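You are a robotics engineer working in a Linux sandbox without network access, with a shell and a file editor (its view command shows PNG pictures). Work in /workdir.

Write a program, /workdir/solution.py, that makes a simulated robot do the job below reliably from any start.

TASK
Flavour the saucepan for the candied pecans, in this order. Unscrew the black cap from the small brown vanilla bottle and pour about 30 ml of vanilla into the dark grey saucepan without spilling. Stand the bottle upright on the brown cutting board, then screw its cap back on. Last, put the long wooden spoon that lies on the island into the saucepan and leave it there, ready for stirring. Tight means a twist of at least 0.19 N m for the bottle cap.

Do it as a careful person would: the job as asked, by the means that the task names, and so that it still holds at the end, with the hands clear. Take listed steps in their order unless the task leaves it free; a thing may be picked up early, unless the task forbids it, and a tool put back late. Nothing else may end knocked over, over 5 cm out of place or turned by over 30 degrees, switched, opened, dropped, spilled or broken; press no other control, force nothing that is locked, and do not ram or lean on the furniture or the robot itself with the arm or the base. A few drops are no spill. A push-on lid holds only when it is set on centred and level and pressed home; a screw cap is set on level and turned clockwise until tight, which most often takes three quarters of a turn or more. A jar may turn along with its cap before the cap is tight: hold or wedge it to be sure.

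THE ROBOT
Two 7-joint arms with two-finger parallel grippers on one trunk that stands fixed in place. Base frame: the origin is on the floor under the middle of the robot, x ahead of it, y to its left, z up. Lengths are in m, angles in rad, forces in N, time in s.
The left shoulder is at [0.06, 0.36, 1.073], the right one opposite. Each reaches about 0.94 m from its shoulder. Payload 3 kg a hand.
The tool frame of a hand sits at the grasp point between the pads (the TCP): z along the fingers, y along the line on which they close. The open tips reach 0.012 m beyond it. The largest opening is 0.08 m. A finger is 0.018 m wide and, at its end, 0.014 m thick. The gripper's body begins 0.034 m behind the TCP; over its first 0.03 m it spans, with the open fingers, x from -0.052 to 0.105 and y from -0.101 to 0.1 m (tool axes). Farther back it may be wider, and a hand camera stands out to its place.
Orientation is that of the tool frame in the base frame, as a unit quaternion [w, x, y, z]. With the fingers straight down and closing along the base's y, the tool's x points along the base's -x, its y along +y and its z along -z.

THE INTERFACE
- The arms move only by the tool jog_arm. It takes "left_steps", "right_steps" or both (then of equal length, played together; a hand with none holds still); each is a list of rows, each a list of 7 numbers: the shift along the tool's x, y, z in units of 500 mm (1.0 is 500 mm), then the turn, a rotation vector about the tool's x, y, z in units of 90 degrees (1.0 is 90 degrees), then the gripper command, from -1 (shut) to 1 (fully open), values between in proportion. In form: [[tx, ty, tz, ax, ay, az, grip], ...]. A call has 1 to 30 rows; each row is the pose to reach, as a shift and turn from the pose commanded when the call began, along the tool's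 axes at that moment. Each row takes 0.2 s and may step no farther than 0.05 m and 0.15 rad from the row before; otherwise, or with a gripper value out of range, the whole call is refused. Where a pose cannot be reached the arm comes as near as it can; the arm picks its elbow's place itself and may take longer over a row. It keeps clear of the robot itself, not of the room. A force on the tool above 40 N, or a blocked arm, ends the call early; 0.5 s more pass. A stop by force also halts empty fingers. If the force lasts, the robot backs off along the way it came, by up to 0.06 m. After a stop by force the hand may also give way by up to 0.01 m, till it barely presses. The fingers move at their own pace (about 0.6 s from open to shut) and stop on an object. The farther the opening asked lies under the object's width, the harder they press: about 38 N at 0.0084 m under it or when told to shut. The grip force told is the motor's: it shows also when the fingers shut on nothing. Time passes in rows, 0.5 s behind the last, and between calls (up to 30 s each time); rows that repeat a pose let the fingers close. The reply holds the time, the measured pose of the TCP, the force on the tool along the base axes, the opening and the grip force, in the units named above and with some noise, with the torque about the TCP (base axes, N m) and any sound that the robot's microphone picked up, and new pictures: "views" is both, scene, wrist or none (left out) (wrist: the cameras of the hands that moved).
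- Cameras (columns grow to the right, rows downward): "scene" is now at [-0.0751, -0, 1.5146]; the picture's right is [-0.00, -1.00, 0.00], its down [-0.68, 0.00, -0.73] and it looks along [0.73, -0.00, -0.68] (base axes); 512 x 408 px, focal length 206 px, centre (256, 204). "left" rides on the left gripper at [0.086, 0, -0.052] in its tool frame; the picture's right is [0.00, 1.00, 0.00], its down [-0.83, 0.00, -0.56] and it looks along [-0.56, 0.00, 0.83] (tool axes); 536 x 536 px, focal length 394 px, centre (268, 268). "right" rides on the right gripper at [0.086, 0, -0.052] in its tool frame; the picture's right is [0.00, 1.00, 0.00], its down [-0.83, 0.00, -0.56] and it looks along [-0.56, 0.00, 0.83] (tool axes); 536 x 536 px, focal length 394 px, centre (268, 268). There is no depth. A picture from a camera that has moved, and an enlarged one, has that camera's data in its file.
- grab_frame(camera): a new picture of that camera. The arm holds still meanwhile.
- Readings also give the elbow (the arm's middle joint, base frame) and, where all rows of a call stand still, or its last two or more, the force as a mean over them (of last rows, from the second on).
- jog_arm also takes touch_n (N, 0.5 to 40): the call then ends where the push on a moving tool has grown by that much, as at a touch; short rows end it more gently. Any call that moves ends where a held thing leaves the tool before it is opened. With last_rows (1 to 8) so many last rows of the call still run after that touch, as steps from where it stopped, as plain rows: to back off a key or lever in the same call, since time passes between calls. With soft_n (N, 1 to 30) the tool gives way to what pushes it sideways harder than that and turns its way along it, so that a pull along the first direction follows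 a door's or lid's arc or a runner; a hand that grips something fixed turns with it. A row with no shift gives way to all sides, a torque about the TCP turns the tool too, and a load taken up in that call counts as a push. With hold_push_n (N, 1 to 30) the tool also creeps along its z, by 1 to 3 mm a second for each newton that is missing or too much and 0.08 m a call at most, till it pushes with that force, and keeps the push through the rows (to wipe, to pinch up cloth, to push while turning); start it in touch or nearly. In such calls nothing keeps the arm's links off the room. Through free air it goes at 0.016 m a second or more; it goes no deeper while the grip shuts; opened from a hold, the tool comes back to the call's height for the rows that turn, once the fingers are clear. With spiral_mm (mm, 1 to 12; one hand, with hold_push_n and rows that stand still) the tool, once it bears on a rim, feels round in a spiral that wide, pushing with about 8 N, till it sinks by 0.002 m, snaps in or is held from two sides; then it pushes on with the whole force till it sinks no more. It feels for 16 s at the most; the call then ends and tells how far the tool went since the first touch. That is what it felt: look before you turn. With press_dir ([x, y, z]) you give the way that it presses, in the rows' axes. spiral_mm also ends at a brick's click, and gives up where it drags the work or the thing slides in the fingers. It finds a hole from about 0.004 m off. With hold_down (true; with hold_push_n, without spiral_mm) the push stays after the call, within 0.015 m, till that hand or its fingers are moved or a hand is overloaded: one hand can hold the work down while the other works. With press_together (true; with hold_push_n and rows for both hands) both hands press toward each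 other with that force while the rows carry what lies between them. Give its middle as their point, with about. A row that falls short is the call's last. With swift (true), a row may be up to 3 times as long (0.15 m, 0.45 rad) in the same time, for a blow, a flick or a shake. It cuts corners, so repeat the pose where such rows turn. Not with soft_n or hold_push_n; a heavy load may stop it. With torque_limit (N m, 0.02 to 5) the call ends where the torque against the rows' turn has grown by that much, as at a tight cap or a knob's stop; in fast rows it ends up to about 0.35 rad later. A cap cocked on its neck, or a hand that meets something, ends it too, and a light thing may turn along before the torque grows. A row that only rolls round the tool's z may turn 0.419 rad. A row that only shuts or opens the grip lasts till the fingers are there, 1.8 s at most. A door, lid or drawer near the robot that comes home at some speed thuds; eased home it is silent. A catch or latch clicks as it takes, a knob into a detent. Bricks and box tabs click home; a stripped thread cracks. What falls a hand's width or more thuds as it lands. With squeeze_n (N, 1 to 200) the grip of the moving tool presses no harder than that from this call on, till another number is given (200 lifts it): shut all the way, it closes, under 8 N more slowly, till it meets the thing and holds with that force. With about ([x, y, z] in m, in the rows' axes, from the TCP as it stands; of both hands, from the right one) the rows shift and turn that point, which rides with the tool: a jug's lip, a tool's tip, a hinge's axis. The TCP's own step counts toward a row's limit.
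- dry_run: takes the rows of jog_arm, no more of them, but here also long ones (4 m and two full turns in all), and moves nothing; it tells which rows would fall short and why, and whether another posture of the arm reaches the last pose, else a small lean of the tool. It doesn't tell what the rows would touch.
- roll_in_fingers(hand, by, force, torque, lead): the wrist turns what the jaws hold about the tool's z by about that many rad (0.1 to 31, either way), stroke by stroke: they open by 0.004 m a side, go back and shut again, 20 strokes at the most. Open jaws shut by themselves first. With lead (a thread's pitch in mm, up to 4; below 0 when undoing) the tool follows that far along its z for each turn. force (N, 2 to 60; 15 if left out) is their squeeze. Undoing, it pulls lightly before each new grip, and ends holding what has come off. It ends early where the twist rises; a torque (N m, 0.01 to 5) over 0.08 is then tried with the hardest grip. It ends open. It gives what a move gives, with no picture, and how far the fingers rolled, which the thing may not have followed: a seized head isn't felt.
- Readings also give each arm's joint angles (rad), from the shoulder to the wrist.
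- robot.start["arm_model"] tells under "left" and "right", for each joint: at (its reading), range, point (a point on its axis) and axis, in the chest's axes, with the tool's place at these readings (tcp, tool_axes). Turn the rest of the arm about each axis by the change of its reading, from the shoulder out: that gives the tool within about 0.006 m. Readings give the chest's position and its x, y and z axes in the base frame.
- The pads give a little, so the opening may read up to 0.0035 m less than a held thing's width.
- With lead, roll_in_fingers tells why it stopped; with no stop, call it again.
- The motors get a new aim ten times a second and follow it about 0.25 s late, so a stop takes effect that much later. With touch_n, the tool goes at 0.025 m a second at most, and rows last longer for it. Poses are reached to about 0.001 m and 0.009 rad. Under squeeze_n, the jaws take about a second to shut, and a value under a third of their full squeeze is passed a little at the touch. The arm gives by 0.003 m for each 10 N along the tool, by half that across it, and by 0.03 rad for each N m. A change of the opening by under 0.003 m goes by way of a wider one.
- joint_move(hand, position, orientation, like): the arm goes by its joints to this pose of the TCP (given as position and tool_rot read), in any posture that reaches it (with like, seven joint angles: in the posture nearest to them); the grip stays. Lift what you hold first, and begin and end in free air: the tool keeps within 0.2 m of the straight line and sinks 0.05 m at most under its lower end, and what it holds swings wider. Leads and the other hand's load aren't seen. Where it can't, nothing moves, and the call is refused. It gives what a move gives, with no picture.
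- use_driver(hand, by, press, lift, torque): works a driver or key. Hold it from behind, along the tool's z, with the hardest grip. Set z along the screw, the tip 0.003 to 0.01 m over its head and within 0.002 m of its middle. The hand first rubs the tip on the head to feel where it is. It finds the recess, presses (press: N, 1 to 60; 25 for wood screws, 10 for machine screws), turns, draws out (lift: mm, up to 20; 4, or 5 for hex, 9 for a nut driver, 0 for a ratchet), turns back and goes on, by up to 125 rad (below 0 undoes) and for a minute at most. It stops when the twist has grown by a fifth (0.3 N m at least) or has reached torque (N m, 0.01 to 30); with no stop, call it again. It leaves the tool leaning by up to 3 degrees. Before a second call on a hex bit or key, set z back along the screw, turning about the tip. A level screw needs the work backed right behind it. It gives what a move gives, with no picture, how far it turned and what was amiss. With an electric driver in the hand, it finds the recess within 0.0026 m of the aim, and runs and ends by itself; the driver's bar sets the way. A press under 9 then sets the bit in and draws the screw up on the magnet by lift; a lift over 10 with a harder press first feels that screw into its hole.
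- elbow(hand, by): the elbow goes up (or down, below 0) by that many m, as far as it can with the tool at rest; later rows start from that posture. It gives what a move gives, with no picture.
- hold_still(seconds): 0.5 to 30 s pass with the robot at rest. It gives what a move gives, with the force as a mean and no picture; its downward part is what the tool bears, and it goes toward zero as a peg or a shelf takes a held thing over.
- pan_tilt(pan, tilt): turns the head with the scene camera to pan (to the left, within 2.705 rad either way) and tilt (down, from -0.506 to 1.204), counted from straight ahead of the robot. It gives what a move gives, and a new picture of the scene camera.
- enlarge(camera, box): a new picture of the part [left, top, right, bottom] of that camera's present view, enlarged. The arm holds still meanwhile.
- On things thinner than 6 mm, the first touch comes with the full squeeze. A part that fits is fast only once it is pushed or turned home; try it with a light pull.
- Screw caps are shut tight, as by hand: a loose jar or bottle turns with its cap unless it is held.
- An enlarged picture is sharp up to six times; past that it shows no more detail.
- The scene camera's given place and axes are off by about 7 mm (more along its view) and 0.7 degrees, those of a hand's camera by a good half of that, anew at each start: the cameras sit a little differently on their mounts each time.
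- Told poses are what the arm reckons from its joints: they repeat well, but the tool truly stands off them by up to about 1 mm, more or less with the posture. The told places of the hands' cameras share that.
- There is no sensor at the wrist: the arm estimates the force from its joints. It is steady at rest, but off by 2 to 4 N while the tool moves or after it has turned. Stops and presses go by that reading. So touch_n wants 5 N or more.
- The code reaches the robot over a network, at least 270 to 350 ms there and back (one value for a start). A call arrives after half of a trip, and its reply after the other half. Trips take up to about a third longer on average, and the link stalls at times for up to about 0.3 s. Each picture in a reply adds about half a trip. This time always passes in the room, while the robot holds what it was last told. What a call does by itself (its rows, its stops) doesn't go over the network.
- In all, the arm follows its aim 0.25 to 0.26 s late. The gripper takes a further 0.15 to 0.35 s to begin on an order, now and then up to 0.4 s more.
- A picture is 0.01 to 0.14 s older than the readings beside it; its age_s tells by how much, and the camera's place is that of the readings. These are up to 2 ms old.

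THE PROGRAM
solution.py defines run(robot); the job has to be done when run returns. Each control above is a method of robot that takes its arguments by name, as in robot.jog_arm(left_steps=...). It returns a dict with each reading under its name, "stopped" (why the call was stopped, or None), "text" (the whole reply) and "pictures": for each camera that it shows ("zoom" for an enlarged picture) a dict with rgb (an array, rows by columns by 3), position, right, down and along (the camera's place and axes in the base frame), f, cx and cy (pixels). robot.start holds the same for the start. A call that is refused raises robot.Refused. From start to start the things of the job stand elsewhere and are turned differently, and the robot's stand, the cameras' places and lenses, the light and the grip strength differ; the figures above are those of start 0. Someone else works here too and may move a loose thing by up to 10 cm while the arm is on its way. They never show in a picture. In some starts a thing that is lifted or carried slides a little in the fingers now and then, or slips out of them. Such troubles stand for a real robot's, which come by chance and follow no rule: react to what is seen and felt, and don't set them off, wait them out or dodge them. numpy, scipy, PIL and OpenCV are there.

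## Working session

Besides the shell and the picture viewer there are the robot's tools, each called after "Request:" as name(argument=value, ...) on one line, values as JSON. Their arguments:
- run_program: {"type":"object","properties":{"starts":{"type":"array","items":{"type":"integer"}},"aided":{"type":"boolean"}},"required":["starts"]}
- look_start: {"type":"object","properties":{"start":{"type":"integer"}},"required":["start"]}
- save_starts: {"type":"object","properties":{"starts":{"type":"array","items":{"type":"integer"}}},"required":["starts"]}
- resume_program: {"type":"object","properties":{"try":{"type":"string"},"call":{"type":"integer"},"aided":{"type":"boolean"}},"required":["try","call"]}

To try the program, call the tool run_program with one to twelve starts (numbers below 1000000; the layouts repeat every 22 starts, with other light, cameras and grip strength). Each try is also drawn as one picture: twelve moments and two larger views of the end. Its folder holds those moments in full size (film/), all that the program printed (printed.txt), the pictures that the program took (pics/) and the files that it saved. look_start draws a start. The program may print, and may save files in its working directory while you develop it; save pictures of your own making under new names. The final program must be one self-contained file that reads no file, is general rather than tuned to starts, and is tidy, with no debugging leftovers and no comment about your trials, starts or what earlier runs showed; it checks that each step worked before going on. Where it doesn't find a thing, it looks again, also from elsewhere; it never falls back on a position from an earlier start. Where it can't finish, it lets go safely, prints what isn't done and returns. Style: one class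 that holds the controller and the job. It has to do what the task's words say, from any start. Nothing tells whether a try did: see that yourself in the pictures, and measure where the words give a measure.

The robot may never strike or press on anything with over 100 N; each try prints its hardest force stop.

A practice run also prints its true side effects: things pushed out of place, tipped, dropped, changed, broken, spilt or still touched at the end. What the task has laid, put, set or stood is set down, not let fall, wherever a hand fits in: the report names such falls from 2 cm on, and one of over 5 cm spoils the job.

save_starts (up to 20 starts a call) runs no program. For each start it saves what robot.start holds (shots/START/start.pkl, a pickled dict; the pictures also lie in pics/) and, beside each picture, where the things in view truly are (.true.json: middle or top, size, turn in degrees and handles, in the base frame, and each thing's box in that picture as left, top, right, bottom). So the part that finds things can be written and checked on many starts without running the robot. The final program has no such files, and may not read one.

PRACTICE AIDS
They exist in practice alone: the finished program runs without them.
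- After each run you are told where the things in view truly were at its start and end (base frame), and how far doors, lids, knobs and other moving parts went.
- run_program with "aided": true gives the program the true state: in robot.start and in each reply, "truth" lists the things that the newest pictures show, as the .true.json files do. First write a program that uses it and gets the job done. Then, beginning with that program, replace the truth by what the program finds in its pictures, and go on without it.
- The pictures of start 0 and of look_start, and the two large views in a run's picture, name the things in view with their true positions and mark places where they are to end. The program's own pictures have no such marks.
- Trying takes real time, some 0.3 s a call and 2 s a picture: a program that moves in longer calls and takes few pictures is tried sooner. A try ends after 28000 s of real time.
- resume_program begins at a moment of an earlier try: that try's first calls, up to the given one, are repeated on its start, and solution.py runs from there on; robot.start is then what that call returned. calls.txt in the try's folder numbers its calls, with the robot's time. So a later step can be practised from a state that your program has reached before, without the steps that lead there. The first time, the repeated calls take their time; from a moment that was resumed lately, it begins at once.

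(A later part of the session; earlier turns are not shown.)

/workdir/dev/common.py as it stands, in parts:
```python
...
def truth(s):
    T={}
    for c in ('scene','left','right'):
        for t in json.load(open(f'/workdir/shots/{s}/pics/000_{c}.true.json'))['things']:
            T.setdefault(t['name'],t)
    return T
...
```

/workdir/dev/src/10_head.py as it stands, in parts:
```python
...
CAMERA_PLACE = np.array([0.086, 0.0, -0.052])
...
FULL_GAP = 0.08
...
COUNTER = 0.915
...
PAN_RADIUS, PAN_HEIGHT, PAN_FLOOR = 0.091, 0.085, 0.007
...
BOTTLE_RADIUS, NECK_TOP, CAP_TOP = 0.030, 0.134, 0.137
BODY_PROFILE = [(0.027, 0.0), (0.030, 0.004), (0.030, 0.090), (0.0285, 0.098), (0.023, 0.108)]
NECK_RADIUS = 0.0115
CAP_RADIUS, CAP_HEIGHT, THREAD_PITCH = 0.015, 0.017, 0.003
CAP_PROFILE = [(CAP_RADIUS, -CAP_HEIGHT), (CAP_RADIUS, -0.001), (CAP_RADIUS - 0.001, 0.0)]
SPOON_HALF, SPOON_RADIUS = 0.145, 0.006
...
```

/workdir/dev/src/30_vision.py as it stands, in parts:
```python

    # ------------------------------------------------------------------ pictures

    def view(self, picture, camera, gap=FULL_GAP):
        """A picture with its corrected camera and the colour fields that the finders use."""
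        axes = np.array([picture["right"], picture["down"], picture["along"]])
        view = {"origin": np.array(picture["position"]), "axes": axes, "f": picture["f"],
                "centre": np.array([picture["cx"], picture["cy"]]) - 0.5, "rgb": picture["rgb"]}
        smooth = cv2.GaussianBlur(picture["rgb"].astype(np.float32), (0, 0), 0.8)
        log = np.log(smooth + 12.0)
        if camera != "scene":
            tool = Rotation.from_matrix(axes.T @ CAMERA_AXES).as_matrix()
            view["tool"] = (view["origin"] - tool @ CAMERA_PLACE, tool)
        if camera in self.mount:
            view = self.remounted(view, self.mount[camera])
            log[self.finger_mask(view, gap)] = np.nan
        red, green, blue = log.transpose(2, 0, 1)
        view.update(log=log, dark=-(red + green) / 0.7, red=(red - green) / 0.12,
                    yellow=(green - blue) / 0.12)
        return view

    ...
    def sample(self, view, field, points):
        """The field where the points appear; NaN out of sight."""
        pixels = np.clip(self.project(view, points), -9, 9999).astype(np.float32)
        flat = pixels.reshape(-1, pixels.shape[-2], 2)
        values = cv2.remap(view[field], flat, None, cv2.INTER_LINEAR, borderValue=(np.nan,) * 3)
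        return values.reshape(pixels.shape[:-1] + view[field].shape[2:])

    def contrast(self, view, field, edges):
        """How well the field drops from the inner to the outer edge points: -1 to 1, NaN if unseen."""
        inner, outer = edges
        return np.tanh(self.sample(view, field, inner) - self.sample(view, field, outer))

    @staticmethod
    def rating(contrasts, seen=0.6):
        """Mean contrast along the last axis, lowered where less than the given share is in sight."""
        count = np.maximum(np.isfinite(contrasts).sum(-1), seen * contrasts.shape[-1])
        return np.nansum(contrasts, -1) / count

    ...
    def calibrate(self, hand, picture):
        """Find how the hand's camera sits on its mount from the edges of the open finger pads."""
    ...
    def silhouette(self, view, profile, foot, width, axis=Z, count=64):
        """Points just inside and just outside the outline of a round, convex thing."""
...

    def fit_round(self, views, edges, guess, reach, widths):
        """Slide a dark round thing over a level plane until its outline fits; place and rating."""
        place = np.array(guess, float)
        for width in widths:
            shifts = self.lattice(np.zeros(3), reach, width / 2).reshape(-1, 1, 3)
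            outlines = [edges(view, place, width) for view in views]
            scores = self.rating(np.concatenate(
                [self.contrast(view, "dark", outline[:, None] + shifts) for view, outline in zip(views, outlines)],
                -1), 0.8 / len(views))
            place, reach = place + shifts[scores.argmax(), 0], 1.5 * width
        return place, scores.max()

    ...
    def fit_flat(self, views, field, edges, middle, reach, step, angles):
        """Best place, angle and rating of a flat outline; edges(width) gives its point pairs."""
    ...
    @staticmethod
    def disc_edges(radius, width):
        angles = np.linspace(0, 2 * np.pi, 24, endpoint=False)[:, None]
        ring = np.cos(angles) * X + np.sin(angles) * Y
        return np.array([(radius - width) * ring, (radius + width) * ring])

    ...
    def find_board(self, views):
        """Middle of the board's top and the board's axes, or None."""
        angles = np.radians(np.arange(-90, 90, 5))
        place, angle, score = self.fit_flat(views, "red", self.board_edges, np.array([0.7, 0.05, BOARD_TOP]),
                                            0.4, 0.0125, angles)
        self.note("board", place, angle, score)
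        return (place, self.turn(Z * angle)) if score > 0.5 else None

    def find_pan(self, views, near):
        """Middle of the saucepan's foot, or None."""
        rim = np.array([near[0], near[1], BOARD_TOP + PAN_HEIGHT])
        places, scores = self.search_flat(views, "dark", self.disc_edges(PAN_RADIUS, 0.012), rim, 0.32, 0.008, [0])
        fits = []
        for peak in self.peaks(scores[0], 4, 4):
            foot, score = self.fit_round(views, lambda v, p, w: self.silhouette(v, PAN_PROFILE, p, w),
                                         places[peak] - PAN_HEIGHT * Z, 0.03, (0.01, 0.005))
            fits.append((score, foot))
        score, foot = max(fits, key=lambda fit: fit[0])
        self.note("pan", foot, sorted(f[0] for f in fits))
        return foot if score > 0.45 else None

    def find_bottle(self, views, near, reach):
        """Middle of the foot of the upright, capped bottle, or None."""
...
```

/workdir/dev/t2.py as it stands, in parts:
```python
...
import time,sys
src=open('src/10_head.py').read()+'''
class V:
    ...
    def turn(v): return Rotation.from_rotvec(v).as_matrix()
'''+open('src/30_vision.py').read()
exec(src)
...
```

View /tmp/a.png

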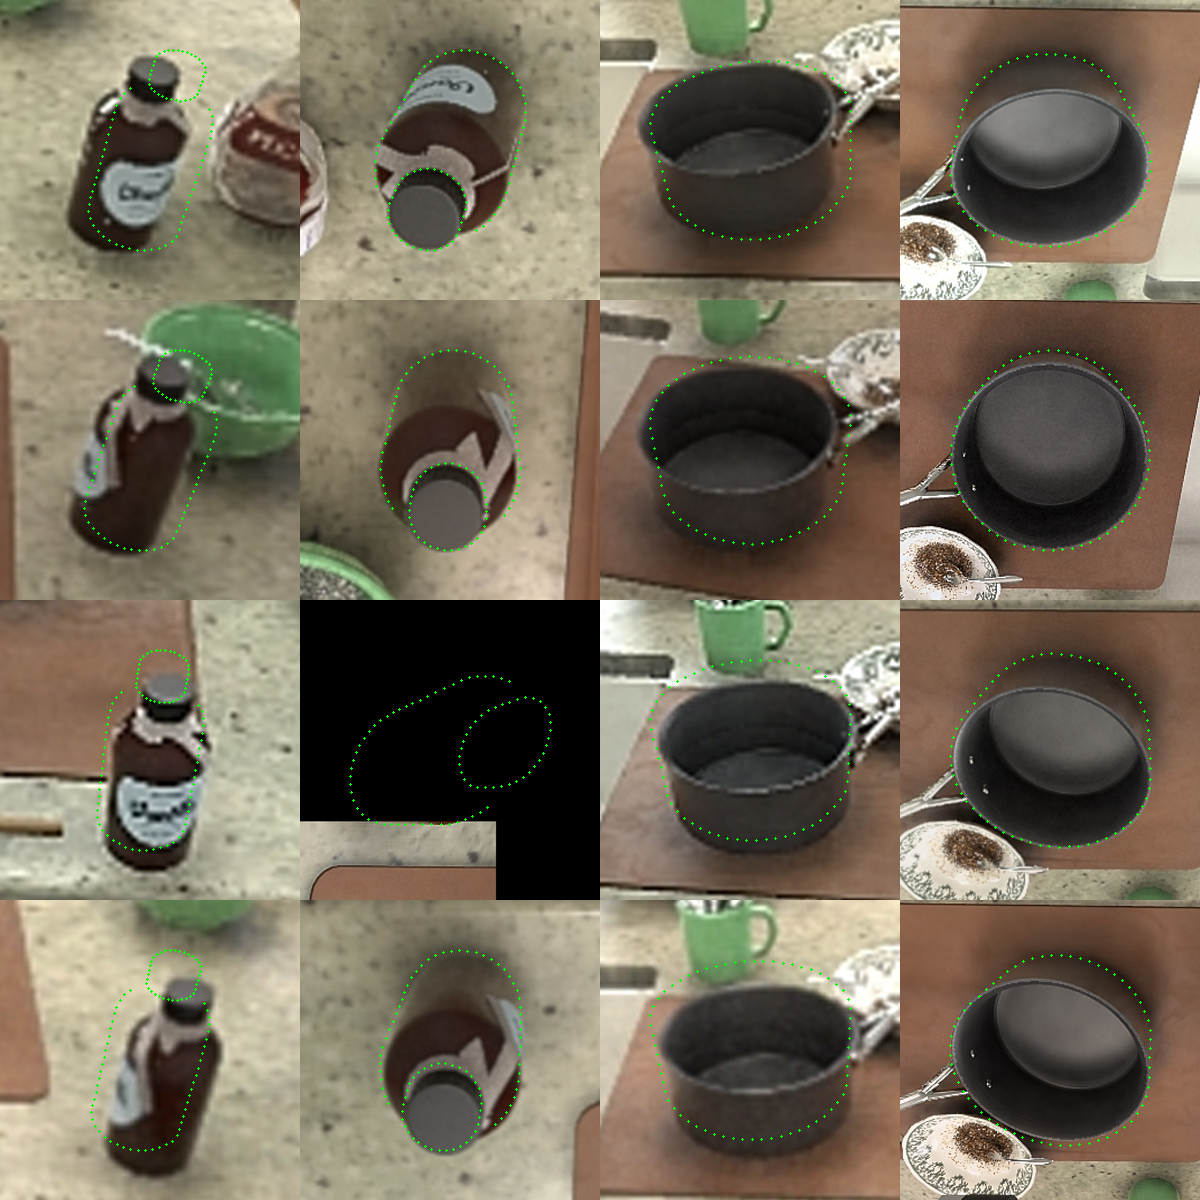

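```bash
cd /workdir/dev; cat >> src/10_head.py <<'E'

# The way of working.
HOLD_HEIGHT = 0.058  # of the left hand's grip above the bottle's foot
STROKE = 0.95  # the cap hand turns this far to either side and still clears the other hand's camera
POUR_HEADING = 0.5
SIDE_POSTURE = [0.6, 0.3, 0.1, 2.2, -2.2, 1.1, -0.6]
E
sed -i 's/^BODY_PROFILE.*/BODY_PROFILE = [(0.028, 0.0), (0.030, 0.003), (0.030, 0.089), (0.0285, 0.0965), (0.0255, 0.102), (0.019, 0.110)]/; s/^PAN_PROFILE.*/PAN_PROFILE = [(0.084, 0.0), (0.088, 0.008), (PAN_RADIUS, PAN_HEIGHT)]/' src/10_head.py
cat > src/20_motion.py <<'E'


class VanillaJob:
    """The controller and the job.  A step that cannot be done raises RuntimeError."""

    def __init__(self, robot):
        self.robot = robot
        self.state = robot.start
        self.aim = {hand: self.pose(hand) for hand in ("left", "right")}
        self.opening = {hand: FULL_GAP for hand in ("left", "right")}
        self.mount = {}

    # ------------------------------------------------------------------ geometry

    @staticmethod
    def unit(vectors):
        return vectors / np.maximum(np.linalg.norm(vectors, axis=-1, keepdims=True), 1e-12)

    @staticmethod
    def turn(vector):
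        return Rotation.from_rotvec(vector).as_matrix()

    @staticmethod
    def at_height(place, height):
        return np.array([place[0], place[1], height])

    def downward(self, heading=0.0):
        """Tool axes with the fingers down and the camera looking along the heading."""
        return self.turn(Z * heading) @ np.column_stack([-X, Y, -Z])

    def level(self, heading=0.0):
        """Tool axes with the fingers level along the heading and the camera on top."""
        return self.turn(Z * heading) @ np.column_stack([Z, -Y, X])

    # ------------------------------------------------------------------ moving

    def act(self, control, **arguments):
        reply = getattr(self.robot, control)(**arguments)
        if "left_position" in reply:
            self.state = reply
        return reply

    def pose(self, hand):
        quaternion = np.roll(self.state[hand + "_tool_rot"], -1)
        return np.array(self.state[hand + "_position"]), Rotation.from_quat(quaternion).as_matrix()

    def gap(self, hand):
        return self.state[hand + "_finger_gap"]

    def rows(self, hand, poses):
        place, tool = self.aim[hand]
        grip = 2 * self.opening[hand] / FULL_GAP - 1
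        return [np.concatenate([tool.T @ (p - place) / 0.5,
                                Rotation.from_matrix(tool.T @ t).as_rotvec() / (np.pi / 2), [grip]]).tolist()
                for p, t in poses]

    def line(self, start, end, speed=0.2, spin=0.6):
        """One pose per row from start to end, easing in and out."""
        shift, twist = end[0] - start[0], Rotation.from_matrix(end[1] @ start[1].T).as_rotvec()
        full_rows = max(np.linalg.norm(shift) / speed, np.linalg.norm(twist) / spin) / 0.2
        paces = [1.0] if full_rows < 0.3 else [0.35, 0.65] + [1.0] * int(np.ceil(full_rows - 2)) + [0.65, 0.35]
        return [(start[0] + share * shift, self.turn(share * twist) @ start[1])
                for share in np.cumsum(paces) / sum(paces)]

    def follow(self, hand, poses, **options):
        """Play the poses as rows; tells whether the hand got to the last."""
        for first in range(0, len(poses), 30):
            part = poses[first:first + 30]
            reply = self.act("jog_arm", **{hand + "_steps": self.rows(hand, part)}, **options)
            place, tool = self.pose(hand)
            if (reply["stopped"] or np.linalg.norm(place - part[-1][0]) > 0.006
                    or Rotation.from_matrix(tool.T @ part[-1][1]).magnitude() > 0.05):
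                self.note("short", hand, place - part[-1][0], reply["stopped"])
                self.aim[hand] = (place, tool)
                return False
            self.aim[hand] = part[-1]
        return True

    def move(self, hand, place=None, tool=None, speed=0.2, spin=0.6, **options):
        start = self.aim[hand]
        end = (start[0] if place is None else place, start[1] if tool is None else tool)
        return self.follow(hand, self.line(start, end, speed, spin), **options)

    def reach(self, hand, place=None, tool=None, **options):
        """A move through free air that has to arrive."""
        if not (self.move(hand, place, tool, **options) or self.move(hand, place, tool, **options)):
            raise RuntimeError(f"the {hand} hand cannot get where it is needed")

    def rise(self, hand, height, **options):
        if self.aim[hand][0][2] < height:
            self.move(hand, self.at_height(self.aim[hand][0], height), **options)

    def grip(self, hand, opening, **options):
        self.opening[hand] = opening
        self.follow(hand, [self.aim[hand]], **options)

    def holds(self, hand, width):
        return self.opening[hand] == 0 and width - 0.005 < self.gap(hand) < width + 0.005

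    def repose(self, hand, place, tool, posture):
        """Change the arm's posture by its joints."""
        reply = self.act("joint_move", hand=hand, position=place.tolist(), like=list(posture),
                         orientation=np.roll(Rotation.from_matrix(tool).as_quat(), 1).tolist())
        self.aim[hand] = self.pose(hand) if reply["stopped"] else (place, tool)

    def look(self, camera):
        picture = self.act("grab_frame", camera=camera)["pictures"][camera]
        return self.view(picture, camera, FULL_GAP if camera == "scene" else self.gap(camera))

    def look_at(self, hand, target, above, heading=0.0):
        """A picture with the fingers down, that far above the target, which shows near its middle."""
        tool = self.downward(heading)
        place = target + above * Z + (0.45 * (above - CAMERA_PLACE[2]) - CAMERA_PLACE[0]) * tool[:, 0]
        self.move(hand, place, tool)
        return self.look(hand)
E
python3 - <<'E'
s=open('src/30_vision.py').read()
s=s.replace('''        """How well the field drops from the inner to the outer edge points: -1 to 1, NaN if unseen."""
        inner, outer = edges
        return np.tanh(self.sample(view, field, inner) - self.sample(view, field, outer))
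''','''        """How clearly the field drops from the inner to the outer edge points: -1 to 1, NaN if unseen.

        For the field "colour" any change counts.
        """
        drop = self.sample(view, field, edges[0]) - self.sample(view, field, edges[1])
        return np.tanh(np.linalg.norm(drop, axis=-1) if field == "colour" else drop)
''')
s=s.replace("view.update(log=log, dark","view.update(colour=log / 0.6, dark")
s=s.replace('''def fit_round(self, views, edges, guess, reach, widths):
        """Slide a dark round thing''','''def fit_round(self, views, edges, guess, reach, widths, field="dark"):
        """Slide a round thing''').replace('''self.contrast(view, "dark", outline[:, None] + shifts)''','''self.contrast(view, field, outline[:, None] + shifts)''')
s=s.replace('''        self.note("pan", foot, sorted(f[0] for f in fits))
        return foot if score > 0.45 else None
''','''        foot, fine = self.fit_round(views, self.rim_edges, foot, 0.016, (0.002, 0.001))
        self.note("pan", foot, sorted(f[0] for f in fits), fine)
        return foot if score > 0.45 else None

    def find_handle(self, view, pan):
        """The level direction in which the saucepan's steel handle points."""
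        ways = self.disc_edges(1.0, 0.0, 90)[0][:, None]
        spans = np.linspace(0.14, 0.25, 12)[:, None]
        spine = pan + spans * ways + np.interp(spans, (0.14, 0.19, 0.25), (0.105, 0.124, 0.13)) * Z
        left, right = (self.contrast(view, "colour", (spine, spine + sign * 0.025 * np.cross(ways, Z)))
                       for sign in (-1, 1))
        scores = self.rating(np.minimum(left, right))
        self.note("handle", np.degrees(np.arctan2(*ways[scores.argmax(), 0, 1::-1])), np.sort(scores)[::-1][[0, 4, 8]])
        return ways[scores.argmax(), 0]
''')
s=s.replace('''    def disc_edges(radius, width):
        angles = np.linspace(0, 2 * np.pi, 24, endpoint''','''    def disc_edges(radius, width, count=24):
        angles = np.linspace(0, 2 * np.pi, count, endpoint''')
s=s.replace('''    def fit_round(''','''    def cap_edges(self, view, top, width):
        """The outline of the level cap and the edge of its top."""
        return np.concatenate([self.silhouette(view, CAP_PROFILE, top, width),
                               top + self.disc_edges(CAP_RADIUS - 0.0005, width, 32)], 1)

    def rim_edges(self, view, foot, width):
        """The saucepan's rim, which is lighter than the wall below it."""
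        rim = foot + PAN_HEIGHT * Z + self.disc_edges(PAN_RADIUS - 0.001, 0.0, 64)[0]
        return np.array([rim - (0.006 + width) * Z, rim])

    def fit_round(''')
s+='''
    def find_spoon(self, views, near, reach):
        """Middle of the lying spoon and the heading of its bowl, or None."""
        middle = self.at_height(near, COUNTER + SPOON_RADIUS)
        place, heading, score = self.fit_flat(views, "yellow", self.spoon_edges, middle, reach, 0.005,
                                              np.radians(np.arange(-180, 180, 3)))
        self.note("spoon", place, np.degrees(heading), score)
        return (place, heading) if score > 0.55 else None

    def fit_cap(self, view, top):
        """Middle of the cap's top, exactly, from a hand above it; None if it isn't there."""
        top, score = self.fit_round([view], self.cap_edges, top, 0.009, (0.0015, 0.0007), "colour")
        self.note("cap", top, score)
        return top if score > 0.4 else None

    def fit_upright(self, view, edges, guess, reach):
        """Place and rating of a dark upright thing seen from the side, free in all three directions."""
        place = np.array(guess, float)
        for width in (reach / 4, reach / 8, reach / 16):
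            ticks = np.arange(-reach, reach + 1e-9, width / 2)
            shifts = np.stack(np.meshgrid(ticks, ticks, ticks), -1).reshape(-1, 1, 3)
            scores = self.rating(self.contrast(view, "dark", edges(view, place, width)[:, None] + shifts), 0.8)
            place, reach = place + shifts[scores.argmax(), 0], 2 * width
        return place, scores.max()

    def neck_edges(self, view, top, width):
        edges = self.silhouette(view, NECK_PROFILE, top, width, count=96)
        return edges[:, edges.mean(0)[:, 2] > top[2] + NECK_PROFILE[0][1] + 0.001]
'''
open('src/30_vision.py','w').write(s)
s=open('src/10_head.py').read()
s=s.replace("NECK_RADIUS = 0.0115\n","NECK_PROFILE = [(0.0118, -0.013), (0.0118, -0.0015), (0.0103, 0.0)]\n")
open('src/10_head.py','w').write(s)
E
cat > src/40_job.py <<'E'

    # ------------------------------------------------------------------ the job

    def survey(self):
        pictures = self.robot.start["pictures"]
        for hand in ("left", "right"):
            self.calibrate(hand, pictures[hand])
        self.note("mount", self.mount)
        views = [self.view(picture, camera) for camera, picture in pictures.items()]
        self.board = self.find_board(views)
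        self.bottle = self.find_bottle(views, self.board[0] - 0.2 * Y - 0.1 * X, 0.4)
        view = self.look_at("left", self.board[0] - 0.03 * X, 0.40)
        self.board = self.find_board([view])
        self.pan = self.find_pan([view], self.board[0])
        self.handle = self.find_handle(view, self.pan)
        self.spoon = self.find_spoon([view], self.board[0] - 0.2 * X, 0.35)
        self.spot = self.board[0] + self.board[1] @ [-0.10, -0.13, 0]

    def fetch(self):
        foot = self.bottle
        self.repose("left", self.at_height(self.spot - 0.12 * X + 0.1 * Y, 1.15), self.level(), SIDE_POSTURE)
        hover = self.spot + 0.015 * Z
        self.reach("left", hover + HOLD_HEIGHT * Z - 0.12 * X + 0.15 * Y, self.level())
        self.opening["right"] = 0.06
        for above in (0.10, 0.03, 0.03, 0.03):
            view = self.look_at("right", foot + CAP_TOP * Z, above) if above > 0.05 else (self.move("right", foot + (CAP_TOP + above) * Z), self.look("right"))[1]
            seen = self.find_bottle([view], foot, 0.15)
            seen = self.fit_cap(view, seen + CAP_TOP * Z) - CAP_TOP * Z
            moved, foot = np.linalg.norm(seen - foot), seen
            if above < 0.05 and moved < 0.004:
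                break
        self.move("right", foot + (CAP_TOP - 0.006) * Z, speed=0.06)
        self.look("right")
        self.grip("right", 0)
        if not self.holds("right", 2 * CAP_RADIUS):
            raise RuntimeError("missed cap")
        self.rise("right", hover[2] + CAP_TOP - 0.006, speed=0.06)
        self.move("right", hover + (CAP_TOP - 0.006) * Z, speed=0.12)
        self.look("right")
        if not self.holds("right", 2 * CAP_RADIUS):
            raise RuntimeError("lost bottle")
        self.reach("left", hover + HOLD_HEIGHT * Z - 0.07 * X)
        view = self.look("left")
        foot, score = self.fit_upright(view, self.bottle_edges, hover, 0.012)
        self.note("hanging", foot, score, foot - hover)
        self.move("left", hover + HOLD_HEIGHT * Z, speed=0.06)
        self.grip("left", 0)
        self.look("left")

    def unscrew(self):
        top = self.aim["right"][0]
        for stroke in range(3):
            self.grip("right", 0.042)
            self.move("right", top, self.downward(-STROKE), spin=1.8)
            self.grip("right", 0)
            top = top + Z * THREAD_PITCH * STROKE / np.pi
            self.move("right", top, self.downward(STROKE), spin=0.7)
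            self.look("left")
        self.move("right", top + 0.004 * Z, self.downward(STROKE), speed=0.008, touch_n=8)
        self.move("right", top + 0.016 * Z, speed=0.03)
        self.move("right", None, self.downward(0), spin=1.5)
        self.look("left")
        self.move("right", top + 0.04 * Z, speed=0.1)
        self.top = top
        view = self.look("left")
        guess = self.aim["left"][0] + (NECK_TOP - HOLD_HEIGHT) * Z
        neck, score = self.fit_upright(view, self.neck_edges, guess, 0.008)
        self.note("neck", neck, score, neck - guess)
        if not self.holds("right", 2 * CAP_RADIUS):
            raise RuntimeError("lost cap")

    def pour(self):
        self.reach("right", self.at_height(self.pan - 0.34 * Y - 0.08 * X, 1.27), self.downward(-0.5) @ self.turn(X * -0.35))
        self.find_pan([self.look("right")], self.pan)
        height = self.pan[2] + PAN_HEIGHT + 0.12
        self.rise("left", height - 0.02, speed=0.1)
        tool = self.level(POUR_HEADING)
        place = self.at_height(self.pan - 0.09 * tool[:, 1], height)
        self.reach("left", place, tool, speed=0.12)
        self.find_pan([self.look("right")], self.pan)
        self.look("scene")
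        self.reach("left", place, tool @ self.turn(Z * 0.9), spin=0.4)
        self.find_pan([self.look("right")], self.pan)
        self.look("left")
        self.reach("left", place, tool, spin=0.4)

    def stand(self):
        self.reach("left", self.at_height(self.spot, self.aim["left"][0][2] - 0.02), self.level(), speed=0.12)
        self.move("left", self.spot + (HOLD_HEIGHT + 0.02) * Z, speed=0.1)
        view = self.look("left")
        guess = self.aim["left"][0] + (NECK_TOP - HOLD_HEIGHT) * Z
        neck, score = self.fit_upright(view, self.neck_edges, guess, 0.008)
        self.note("neck", neck, score, neck - guess)
        self.move("left", self.spot + (HOLD_HEIGHT - 0.002) * Z, speed=0.008, touch_n=6)
        self.grip("left", FULL_GAP)
        view = self.look("left")
        neck, score = self.fit_upright(view, self.neck_edges, self.spot + NECK_TOP * Z, 0.008)
        self.note("neck", neck, score, neck - self.spot - NECK_TOP * Z)
        self.move("left", self.spot + HOLD_HEIGHT * Z)
        self.grip("left", 0)

    def shut(self):
        if not self.holds("right", 2 * CAP_RADIUS):
            raise RuntimeError("lost cap")
        top = self.top - 0.015 * Z
        self.reach("right", top + 0.06 * Z, self.downward(STROKE))
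        self.move("right", top + 0.016 * Z, speed=0.08)
        self.look("left")
        self.look("right")
        self.move("right", top - 0.002 * Z, speed=0.008, touch_n=6)
        for stroke in range(5):
            reply = self.act("roll_in_fingers", hand="right", by=2 * STROKE, force=38, torque=0.35, lead=3)
            self.aim["right"] = self.pose("right")
            self.opening["right"] = 0.045
            self.look("left")
            if abs(reply["fingers rolled"]) < 2 * STROKE - 0.1:
                break
            self.move("right", self.at_height(top, self.aim["right"][0][2]), self.downward(STROKE), spin=0.7)
        self.rise("right", 1.15)
        self.grip("left", FULL_GAP)
        self.look("left")
        self.move("left", self.aim["left"][0] - 0.07 * X + 0.01 * Z, speed=0.08)
        self.look("left")
        self.move("right", np.array([0.45, -0.35, 1.3]), self.downward())
        self.move("left", self.at_height(self.aim["left"][0] - 0.03 * X, 1.2))

    def lay_spoon(self):
        self.repose("left", self.at_height(self.board[0] - 0.25 * X, 1.28), self.downward(), self.robot.start["left_joint angles"])
        place, heading = self.find_spoon([self.look("left")], self.board[0] - 0.2 * X, 0.35)
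        self.opening["left"] = 0.04
        hand_heading = heading if abs(heading + 1.2) < 1.6 else heading - np.pi
        tool = self.downward(hand_heading)
        self.move("left", place + 0.2 * Z, tool)
        place, heading2 = self.find_spoon([self.look("left")], place, 0.15)
        tool = self.turn(Z * (heading2 - heading)) @ tool
        heading = heading2
        self.move("left", place + 0.06 * Z, tool)
        self.find_spoon([self.look("left")], place, 0.03)
        self.move("left", place + 0.014 * Z, speed=0.08)
        self.move("left", place + 0.003 * Z, speed=0.008, touch_n=6)
        self.note("touch", self.pose("left")[0])
        self.move("left", self.pose("left")[0] + 0.001 * Z)
        self.grip("left", 0)
        self.look("left")
        self.move("left", place + 0.04 * Z, speed=0.08)
        self.move("left", self.at_height(place, 1.10))
        self.look("left")
        if not self.holds("left", 2 * SPOON_RADIUS):
            raise RuntimeError("lost spoon")
        goal = heading + (0.7 if heading > 0 else -0.4)
        way = self.turn(Z * goal) @ X
        slope = 0.48
        tool = self.turn(slope * np.cross(Z, way)) @ self.turn(Z * (goal - heading)) @ tool
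        rest = self.pan + 0.07 * way + (PAN_FLOOR + 0.003) * Z + SPOON_HALF * (np.sin(slope) * Z - np.cos(slope) * way) - 0.006 * tool[:, 2]
        self.reach("left", rest + 0.11 * Z, tool)
        self.find_pan([self.look("left")], self.pan)
        self.move("left", rest + 0.015 * Z, speed=0.08)
        self.move("left", rest - 0.006 * Z, speed=0.008, touch_n=5)
        self.note("rest", self.pose("left")[0] - rest)
        self.look("left")
        self.grip("left", 0.035)
        self.move("left", self.aim["left"][0] - 0.06 * tool[:, 2], speed=0.1)
        self.look_at("left", self.pan + 0.05 * Z, 0.3)

    def run(self):
        try:
            for step in (self.survey, self.fetch, self.unscrew, self.pour, self.stand, self.shut, self.lay_spoon):
                self.note("STEP", step.__name__)
                step()
        except RuntimeError as error:
            print("Not done:", error)
            for camera in ("scene", "left", "right"):
                self.look(camera)
E
cat > src/90_run.py <<'E'


def run(robot):
    VanillaJob(robot).run()
E
cat > harness.py <<'E'


import time, pickle
np.set_printoptions(precision=4, suppress=True, linewidth=200)
class Dev(VanillaJob):
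    n = 0; truth = {}; t0 = time.time(); log = []
    def act(self, control, **a):
        t = time.time()
        r = super().act(control, **a); self.n += 1
        for th in r.get("truth", [])[::-1]: self.truth[th["name"]] = th
        hand = a.get("hand") or ("left" if "left_steps" in a else "right" if "right_steps" in a else None)
        extra = [l for l in r["text"].split("\n") if not l.startswith(("left_", "right_", "chest", "head", "clock", "left joints", "right joints", "taken"))]
        s = f"[{self.n}] t={self.state['clock']} w={time.time()-self.t0:.0f}(+{time.time()-t:.1f}) {control} { {k:(v if 'steps' not in k else len(v)) for k,v in a.items() if k not in ('position','orientation','like')} }"
        if hand and "left_position" in r: s += f" p={r[hand+'_position']} gap={r[hand+'_finger_gap']} F={r[hand+'_wrist_force']} Tz={r[hand+'_ft_torque'][2]} q={r[hand+'_joint angles']}"
        print(s, *extra)
        if r.get("pictures"):
            self.log.append(dict(n=self.n, cams={c: {k: v for k, v in p.items() if k != "rgb"} for c, p in r["pictures"].items()}, truth=r.get("truth"), aim=dict(self.aim), mount=dict(self.mount), state={k: v for k, v in self.state.items() if k not in ("pictures", "text", "arm_model")}, step=getattr(self, "stepname", "")))
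            pickle.dump(self.log, open("log.pkl", "wb"))
            if r.get("truth"): print("      true:", " | ".join(f"{t['name'].split()[-1]} {t['centre']} y{t['yaw']:.0f} t{t['tilt']}" for t in r["truth"] if t["name"] in ("vanilla bottle", "bottle cap", "saucepan", "wooden spoon")))
        return r
    def note(self, name, *a):
        if name == "STEP": self.stepname = a[0]
        err = ""
        T = self.truth
        try:
            if name == "pan":
                t = T["saucepan"]; y = np.radians(t["yaw"]); ref = np.array(t["centre"][:2]) - 0.0885 * np.array([np.cos(y), np.sin(y)])
            elif name in ("bottle", "hanging"): ref = np.array(T["vanilla bottle"]["centre"]) - [0, 0, 0.067]
            elif name == "neck": ref = np.array(T["vanilla bottle"]["centre"]) + [0, 0, 0.067]
            elif name == "cap": ref = np.array(T["bottle cap"]["centre"]) + [0, 0, 0.0085]
            elif name == "spoon": ref = np.array(T["wooden spoon"]["centre"])
            err = "ERR " + str(((a[0][:len(ref)] - ref) * 1000).round(1))
        except (KeyError, UnboundLocalError): pass
        print("   #", name, *[np.round(x, 4) if isinstance(x, (float, np.floating, list)) else x for x in a], err)
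def run(robot):
    job = Dev(robot)
    for th in robot.start.get("truth", [])[::-1]: job.truth[th["name"]] = th
    job.run()
E
cat > build <<'E'
#!/bin/bash
cd /workdir/dev
if [ "$1" = final ]; then cat src/*.py | grep -v 'self\.note(' > ../solution.py; else cat src/*.py harness.py "$@" > ../solution.py; fi
python3 -m py_compile ../solution.py && rm -rf ../__pycache__; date
E
chmod +x build; ./build
```

```text
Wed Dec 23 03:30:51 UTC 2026
```

Request:
run_program(starts=[2], aided=true)

```text
start 2: the program ran to its end; ended at 216 s after 101 calls; force stops 0; side effects: none; picture: runs/014_start2/film.png
truly, at the start (base frame, m): vanilla bottle middle [0.637, -0.217, 0.982], turned 120.0 degrees; saucepan middle [0.748, 0.139, 0.988], turned -80.0 degrees; cutting board top [0.772, 0.156, 0.921], turned 90.0 degrees; wooden spoon middle [0.55, 0.18, 0.921], turned 90.0 degrees; bottle cap middle [0.637, -0.217, 1.044], turned 120.0 degrees; bag of pecans middle [0.61, -0.365, 0.97]
truly, at the end (base frame, m): vanilla bottle middle [0.666, 0.029, 0.988], turned 125.0 degrees; saucepan middle [0.75, 0.139, 0.988], turned -80.0 degrees; cutting board top [0.772, 0.156, 0.921], turned 90.0 degrees; wooden spoon middle [0.711, 0.251, 1.012], turned 130.0 degrees; bottle cap middle [0.666, 0.029, 1.05], turned 178.0 degrees; bag of pecans middle [0.61, -0.365, 0.97]; cutting board middle [0.772, 0.156, 0.918], turned 89.0 degrees; teaspoon middle [0.895, 0.135, 0.956], turned -77.0 degrees; patterned bowl middle [0.896, 0.089, 0.946], turned 100.0 degrees
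truly, parts that move: island top drawer slides from 0 (shut) to 390 (open) mm: 0 at the start, 0 to 0 on the way, 0 at the end
03, 0.1788, 1.0999] gap=0.0107 F=[3.2, 1.2, 0.5] Tz=-0.12 q=[0.384, -0.094, -0.03, 2.103, -0.003, 1.134, -1.211]
[92] t=199.9 w=327(+1.2) grab_frame {'camera': 'left'}
      true: bottle [0.666, 0.029, 0.988] y125 t0 | saucepan [0.75, 0.139, 0.988] y-80 t0 | spoon [0.55, 0.267, 1.092] y90 t0 | cap [0.666, 0.029, 1.05] y178 t0
[93] t=203.4 w=331(+3.9) jog_arm {'left_steps': 10} p=[0.7649, 0.1863, 1.1134] gap=0.0107 F=[0.7, -1.7, 1.4] Tz=-0.16 q=[0.262, 0.34, -0.082, 1.625, 0.44, 0.836, -0.922]
[94] t=203.4 w=332(+1.2) grab_frame {'camera': 'left'}
      true: bottle [0.666, 0.029, 0.988] y125 t0 | saucepan [0.75, 0.139, 0.988] y-80 t0 | spoon [0.717, 0.244, 1.066] y130 t28 | cap [0.666, 0.029, 1.05] y178 t0
   # pan [ 0.9293 -0.0734  0.921 ] [0.2422 0.259  0.2637 0.2902] 0.0304 ERR [ 194.6 -299.5]
[95] t=206.5 w=337(+5.1) jog_arm {'left_steps': 8} p=[0.7653, 0.1868, 1.0217] gap=0.0107 F=[0.6, -0.5, 6.6] Tz=-0.02 q=[0.243, 0.428, -0.042, 1.728, 0.506, 0.658, -1.016]
[96] t=208.4 w=341(+4.0) jog_arm {'left_steps': 16, 'touch_n': 5} p=[0.7655, 0.187, 1.0217] gap=0.0107 F=[1.4, 0.3, 0.6] Tz=0.03 q=[0.239, 0.428, -0.038, 1.728, 0.51, 0.658, -1.018] stopped in row 5 (left hand): the force on the tool changed by as much as was asked; the commanded pose now lies on the row's line, as far along as the tool got
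   # short left [0.0002 0.001  0.0244] stopped in row 5 (left hand): the force on the tool changed by as much as was asked; the commanded pose now lies on the row's line, as far along as the tool got 
   # rest [0.0002 0.001  0.0184] 
[97] t=208.4 w=342(+1.1) grab_frame {'camera': 'left'}
      true: bottle [0.666, 0.029, 0.988] y125 t0 | saucepan [0.75, 0.139, 0.988] y-80 t0 | spoon [0.711, 0.251, 1.012] y130 t0 | cap [0.666, 0.029, 1.05] y178 t0
[98] t=210.4 w=345(+2.4) jog_arm {'left_steps': 1} p=[0.7654, 0.1868, 1.0217] gap=0.0348 F=[1.6, -0.9, 0.6] Tz=0.05 q=[0.239, 0.428, -0.04, 1.728, 0.51, 0.66, -1.018]
[99] t=212.4 w=347(+2.1) jog_arm {'left_steps': 5} p=[0.7476, 0.2078, 1.075] gap=0.0348 F=[0.0, -0.1, -1.5] Tz=-0.06 q=[0.222, 0.305, -0.056, 1.77, 0.478, 0.744, -1.0]
[100] t=215.4 w=349(+2.5) jog_arm {'left_steps': 11} p=[0.6573, 0.2291, 1.2705] gap=0.0348 F=[-1.4, 0.0, -1.2] Tz=-0.05 q=[0.365, 0.213, -0.178, 1.281, 0.035, 1.649, 0.199]
[101] t=215.4 w=350(+1.1) grab_frame {'camera': 'left'}
      true: bottle [0.666, 0.029, 0.988] y125 t0 | saucepan [0.75, 0.139, 0.988] y-80 t0 | spoon [0.711, 0.251, 1.012] y130 t0 | cap [0.666, 0.029, 1.05] y178 t0
```

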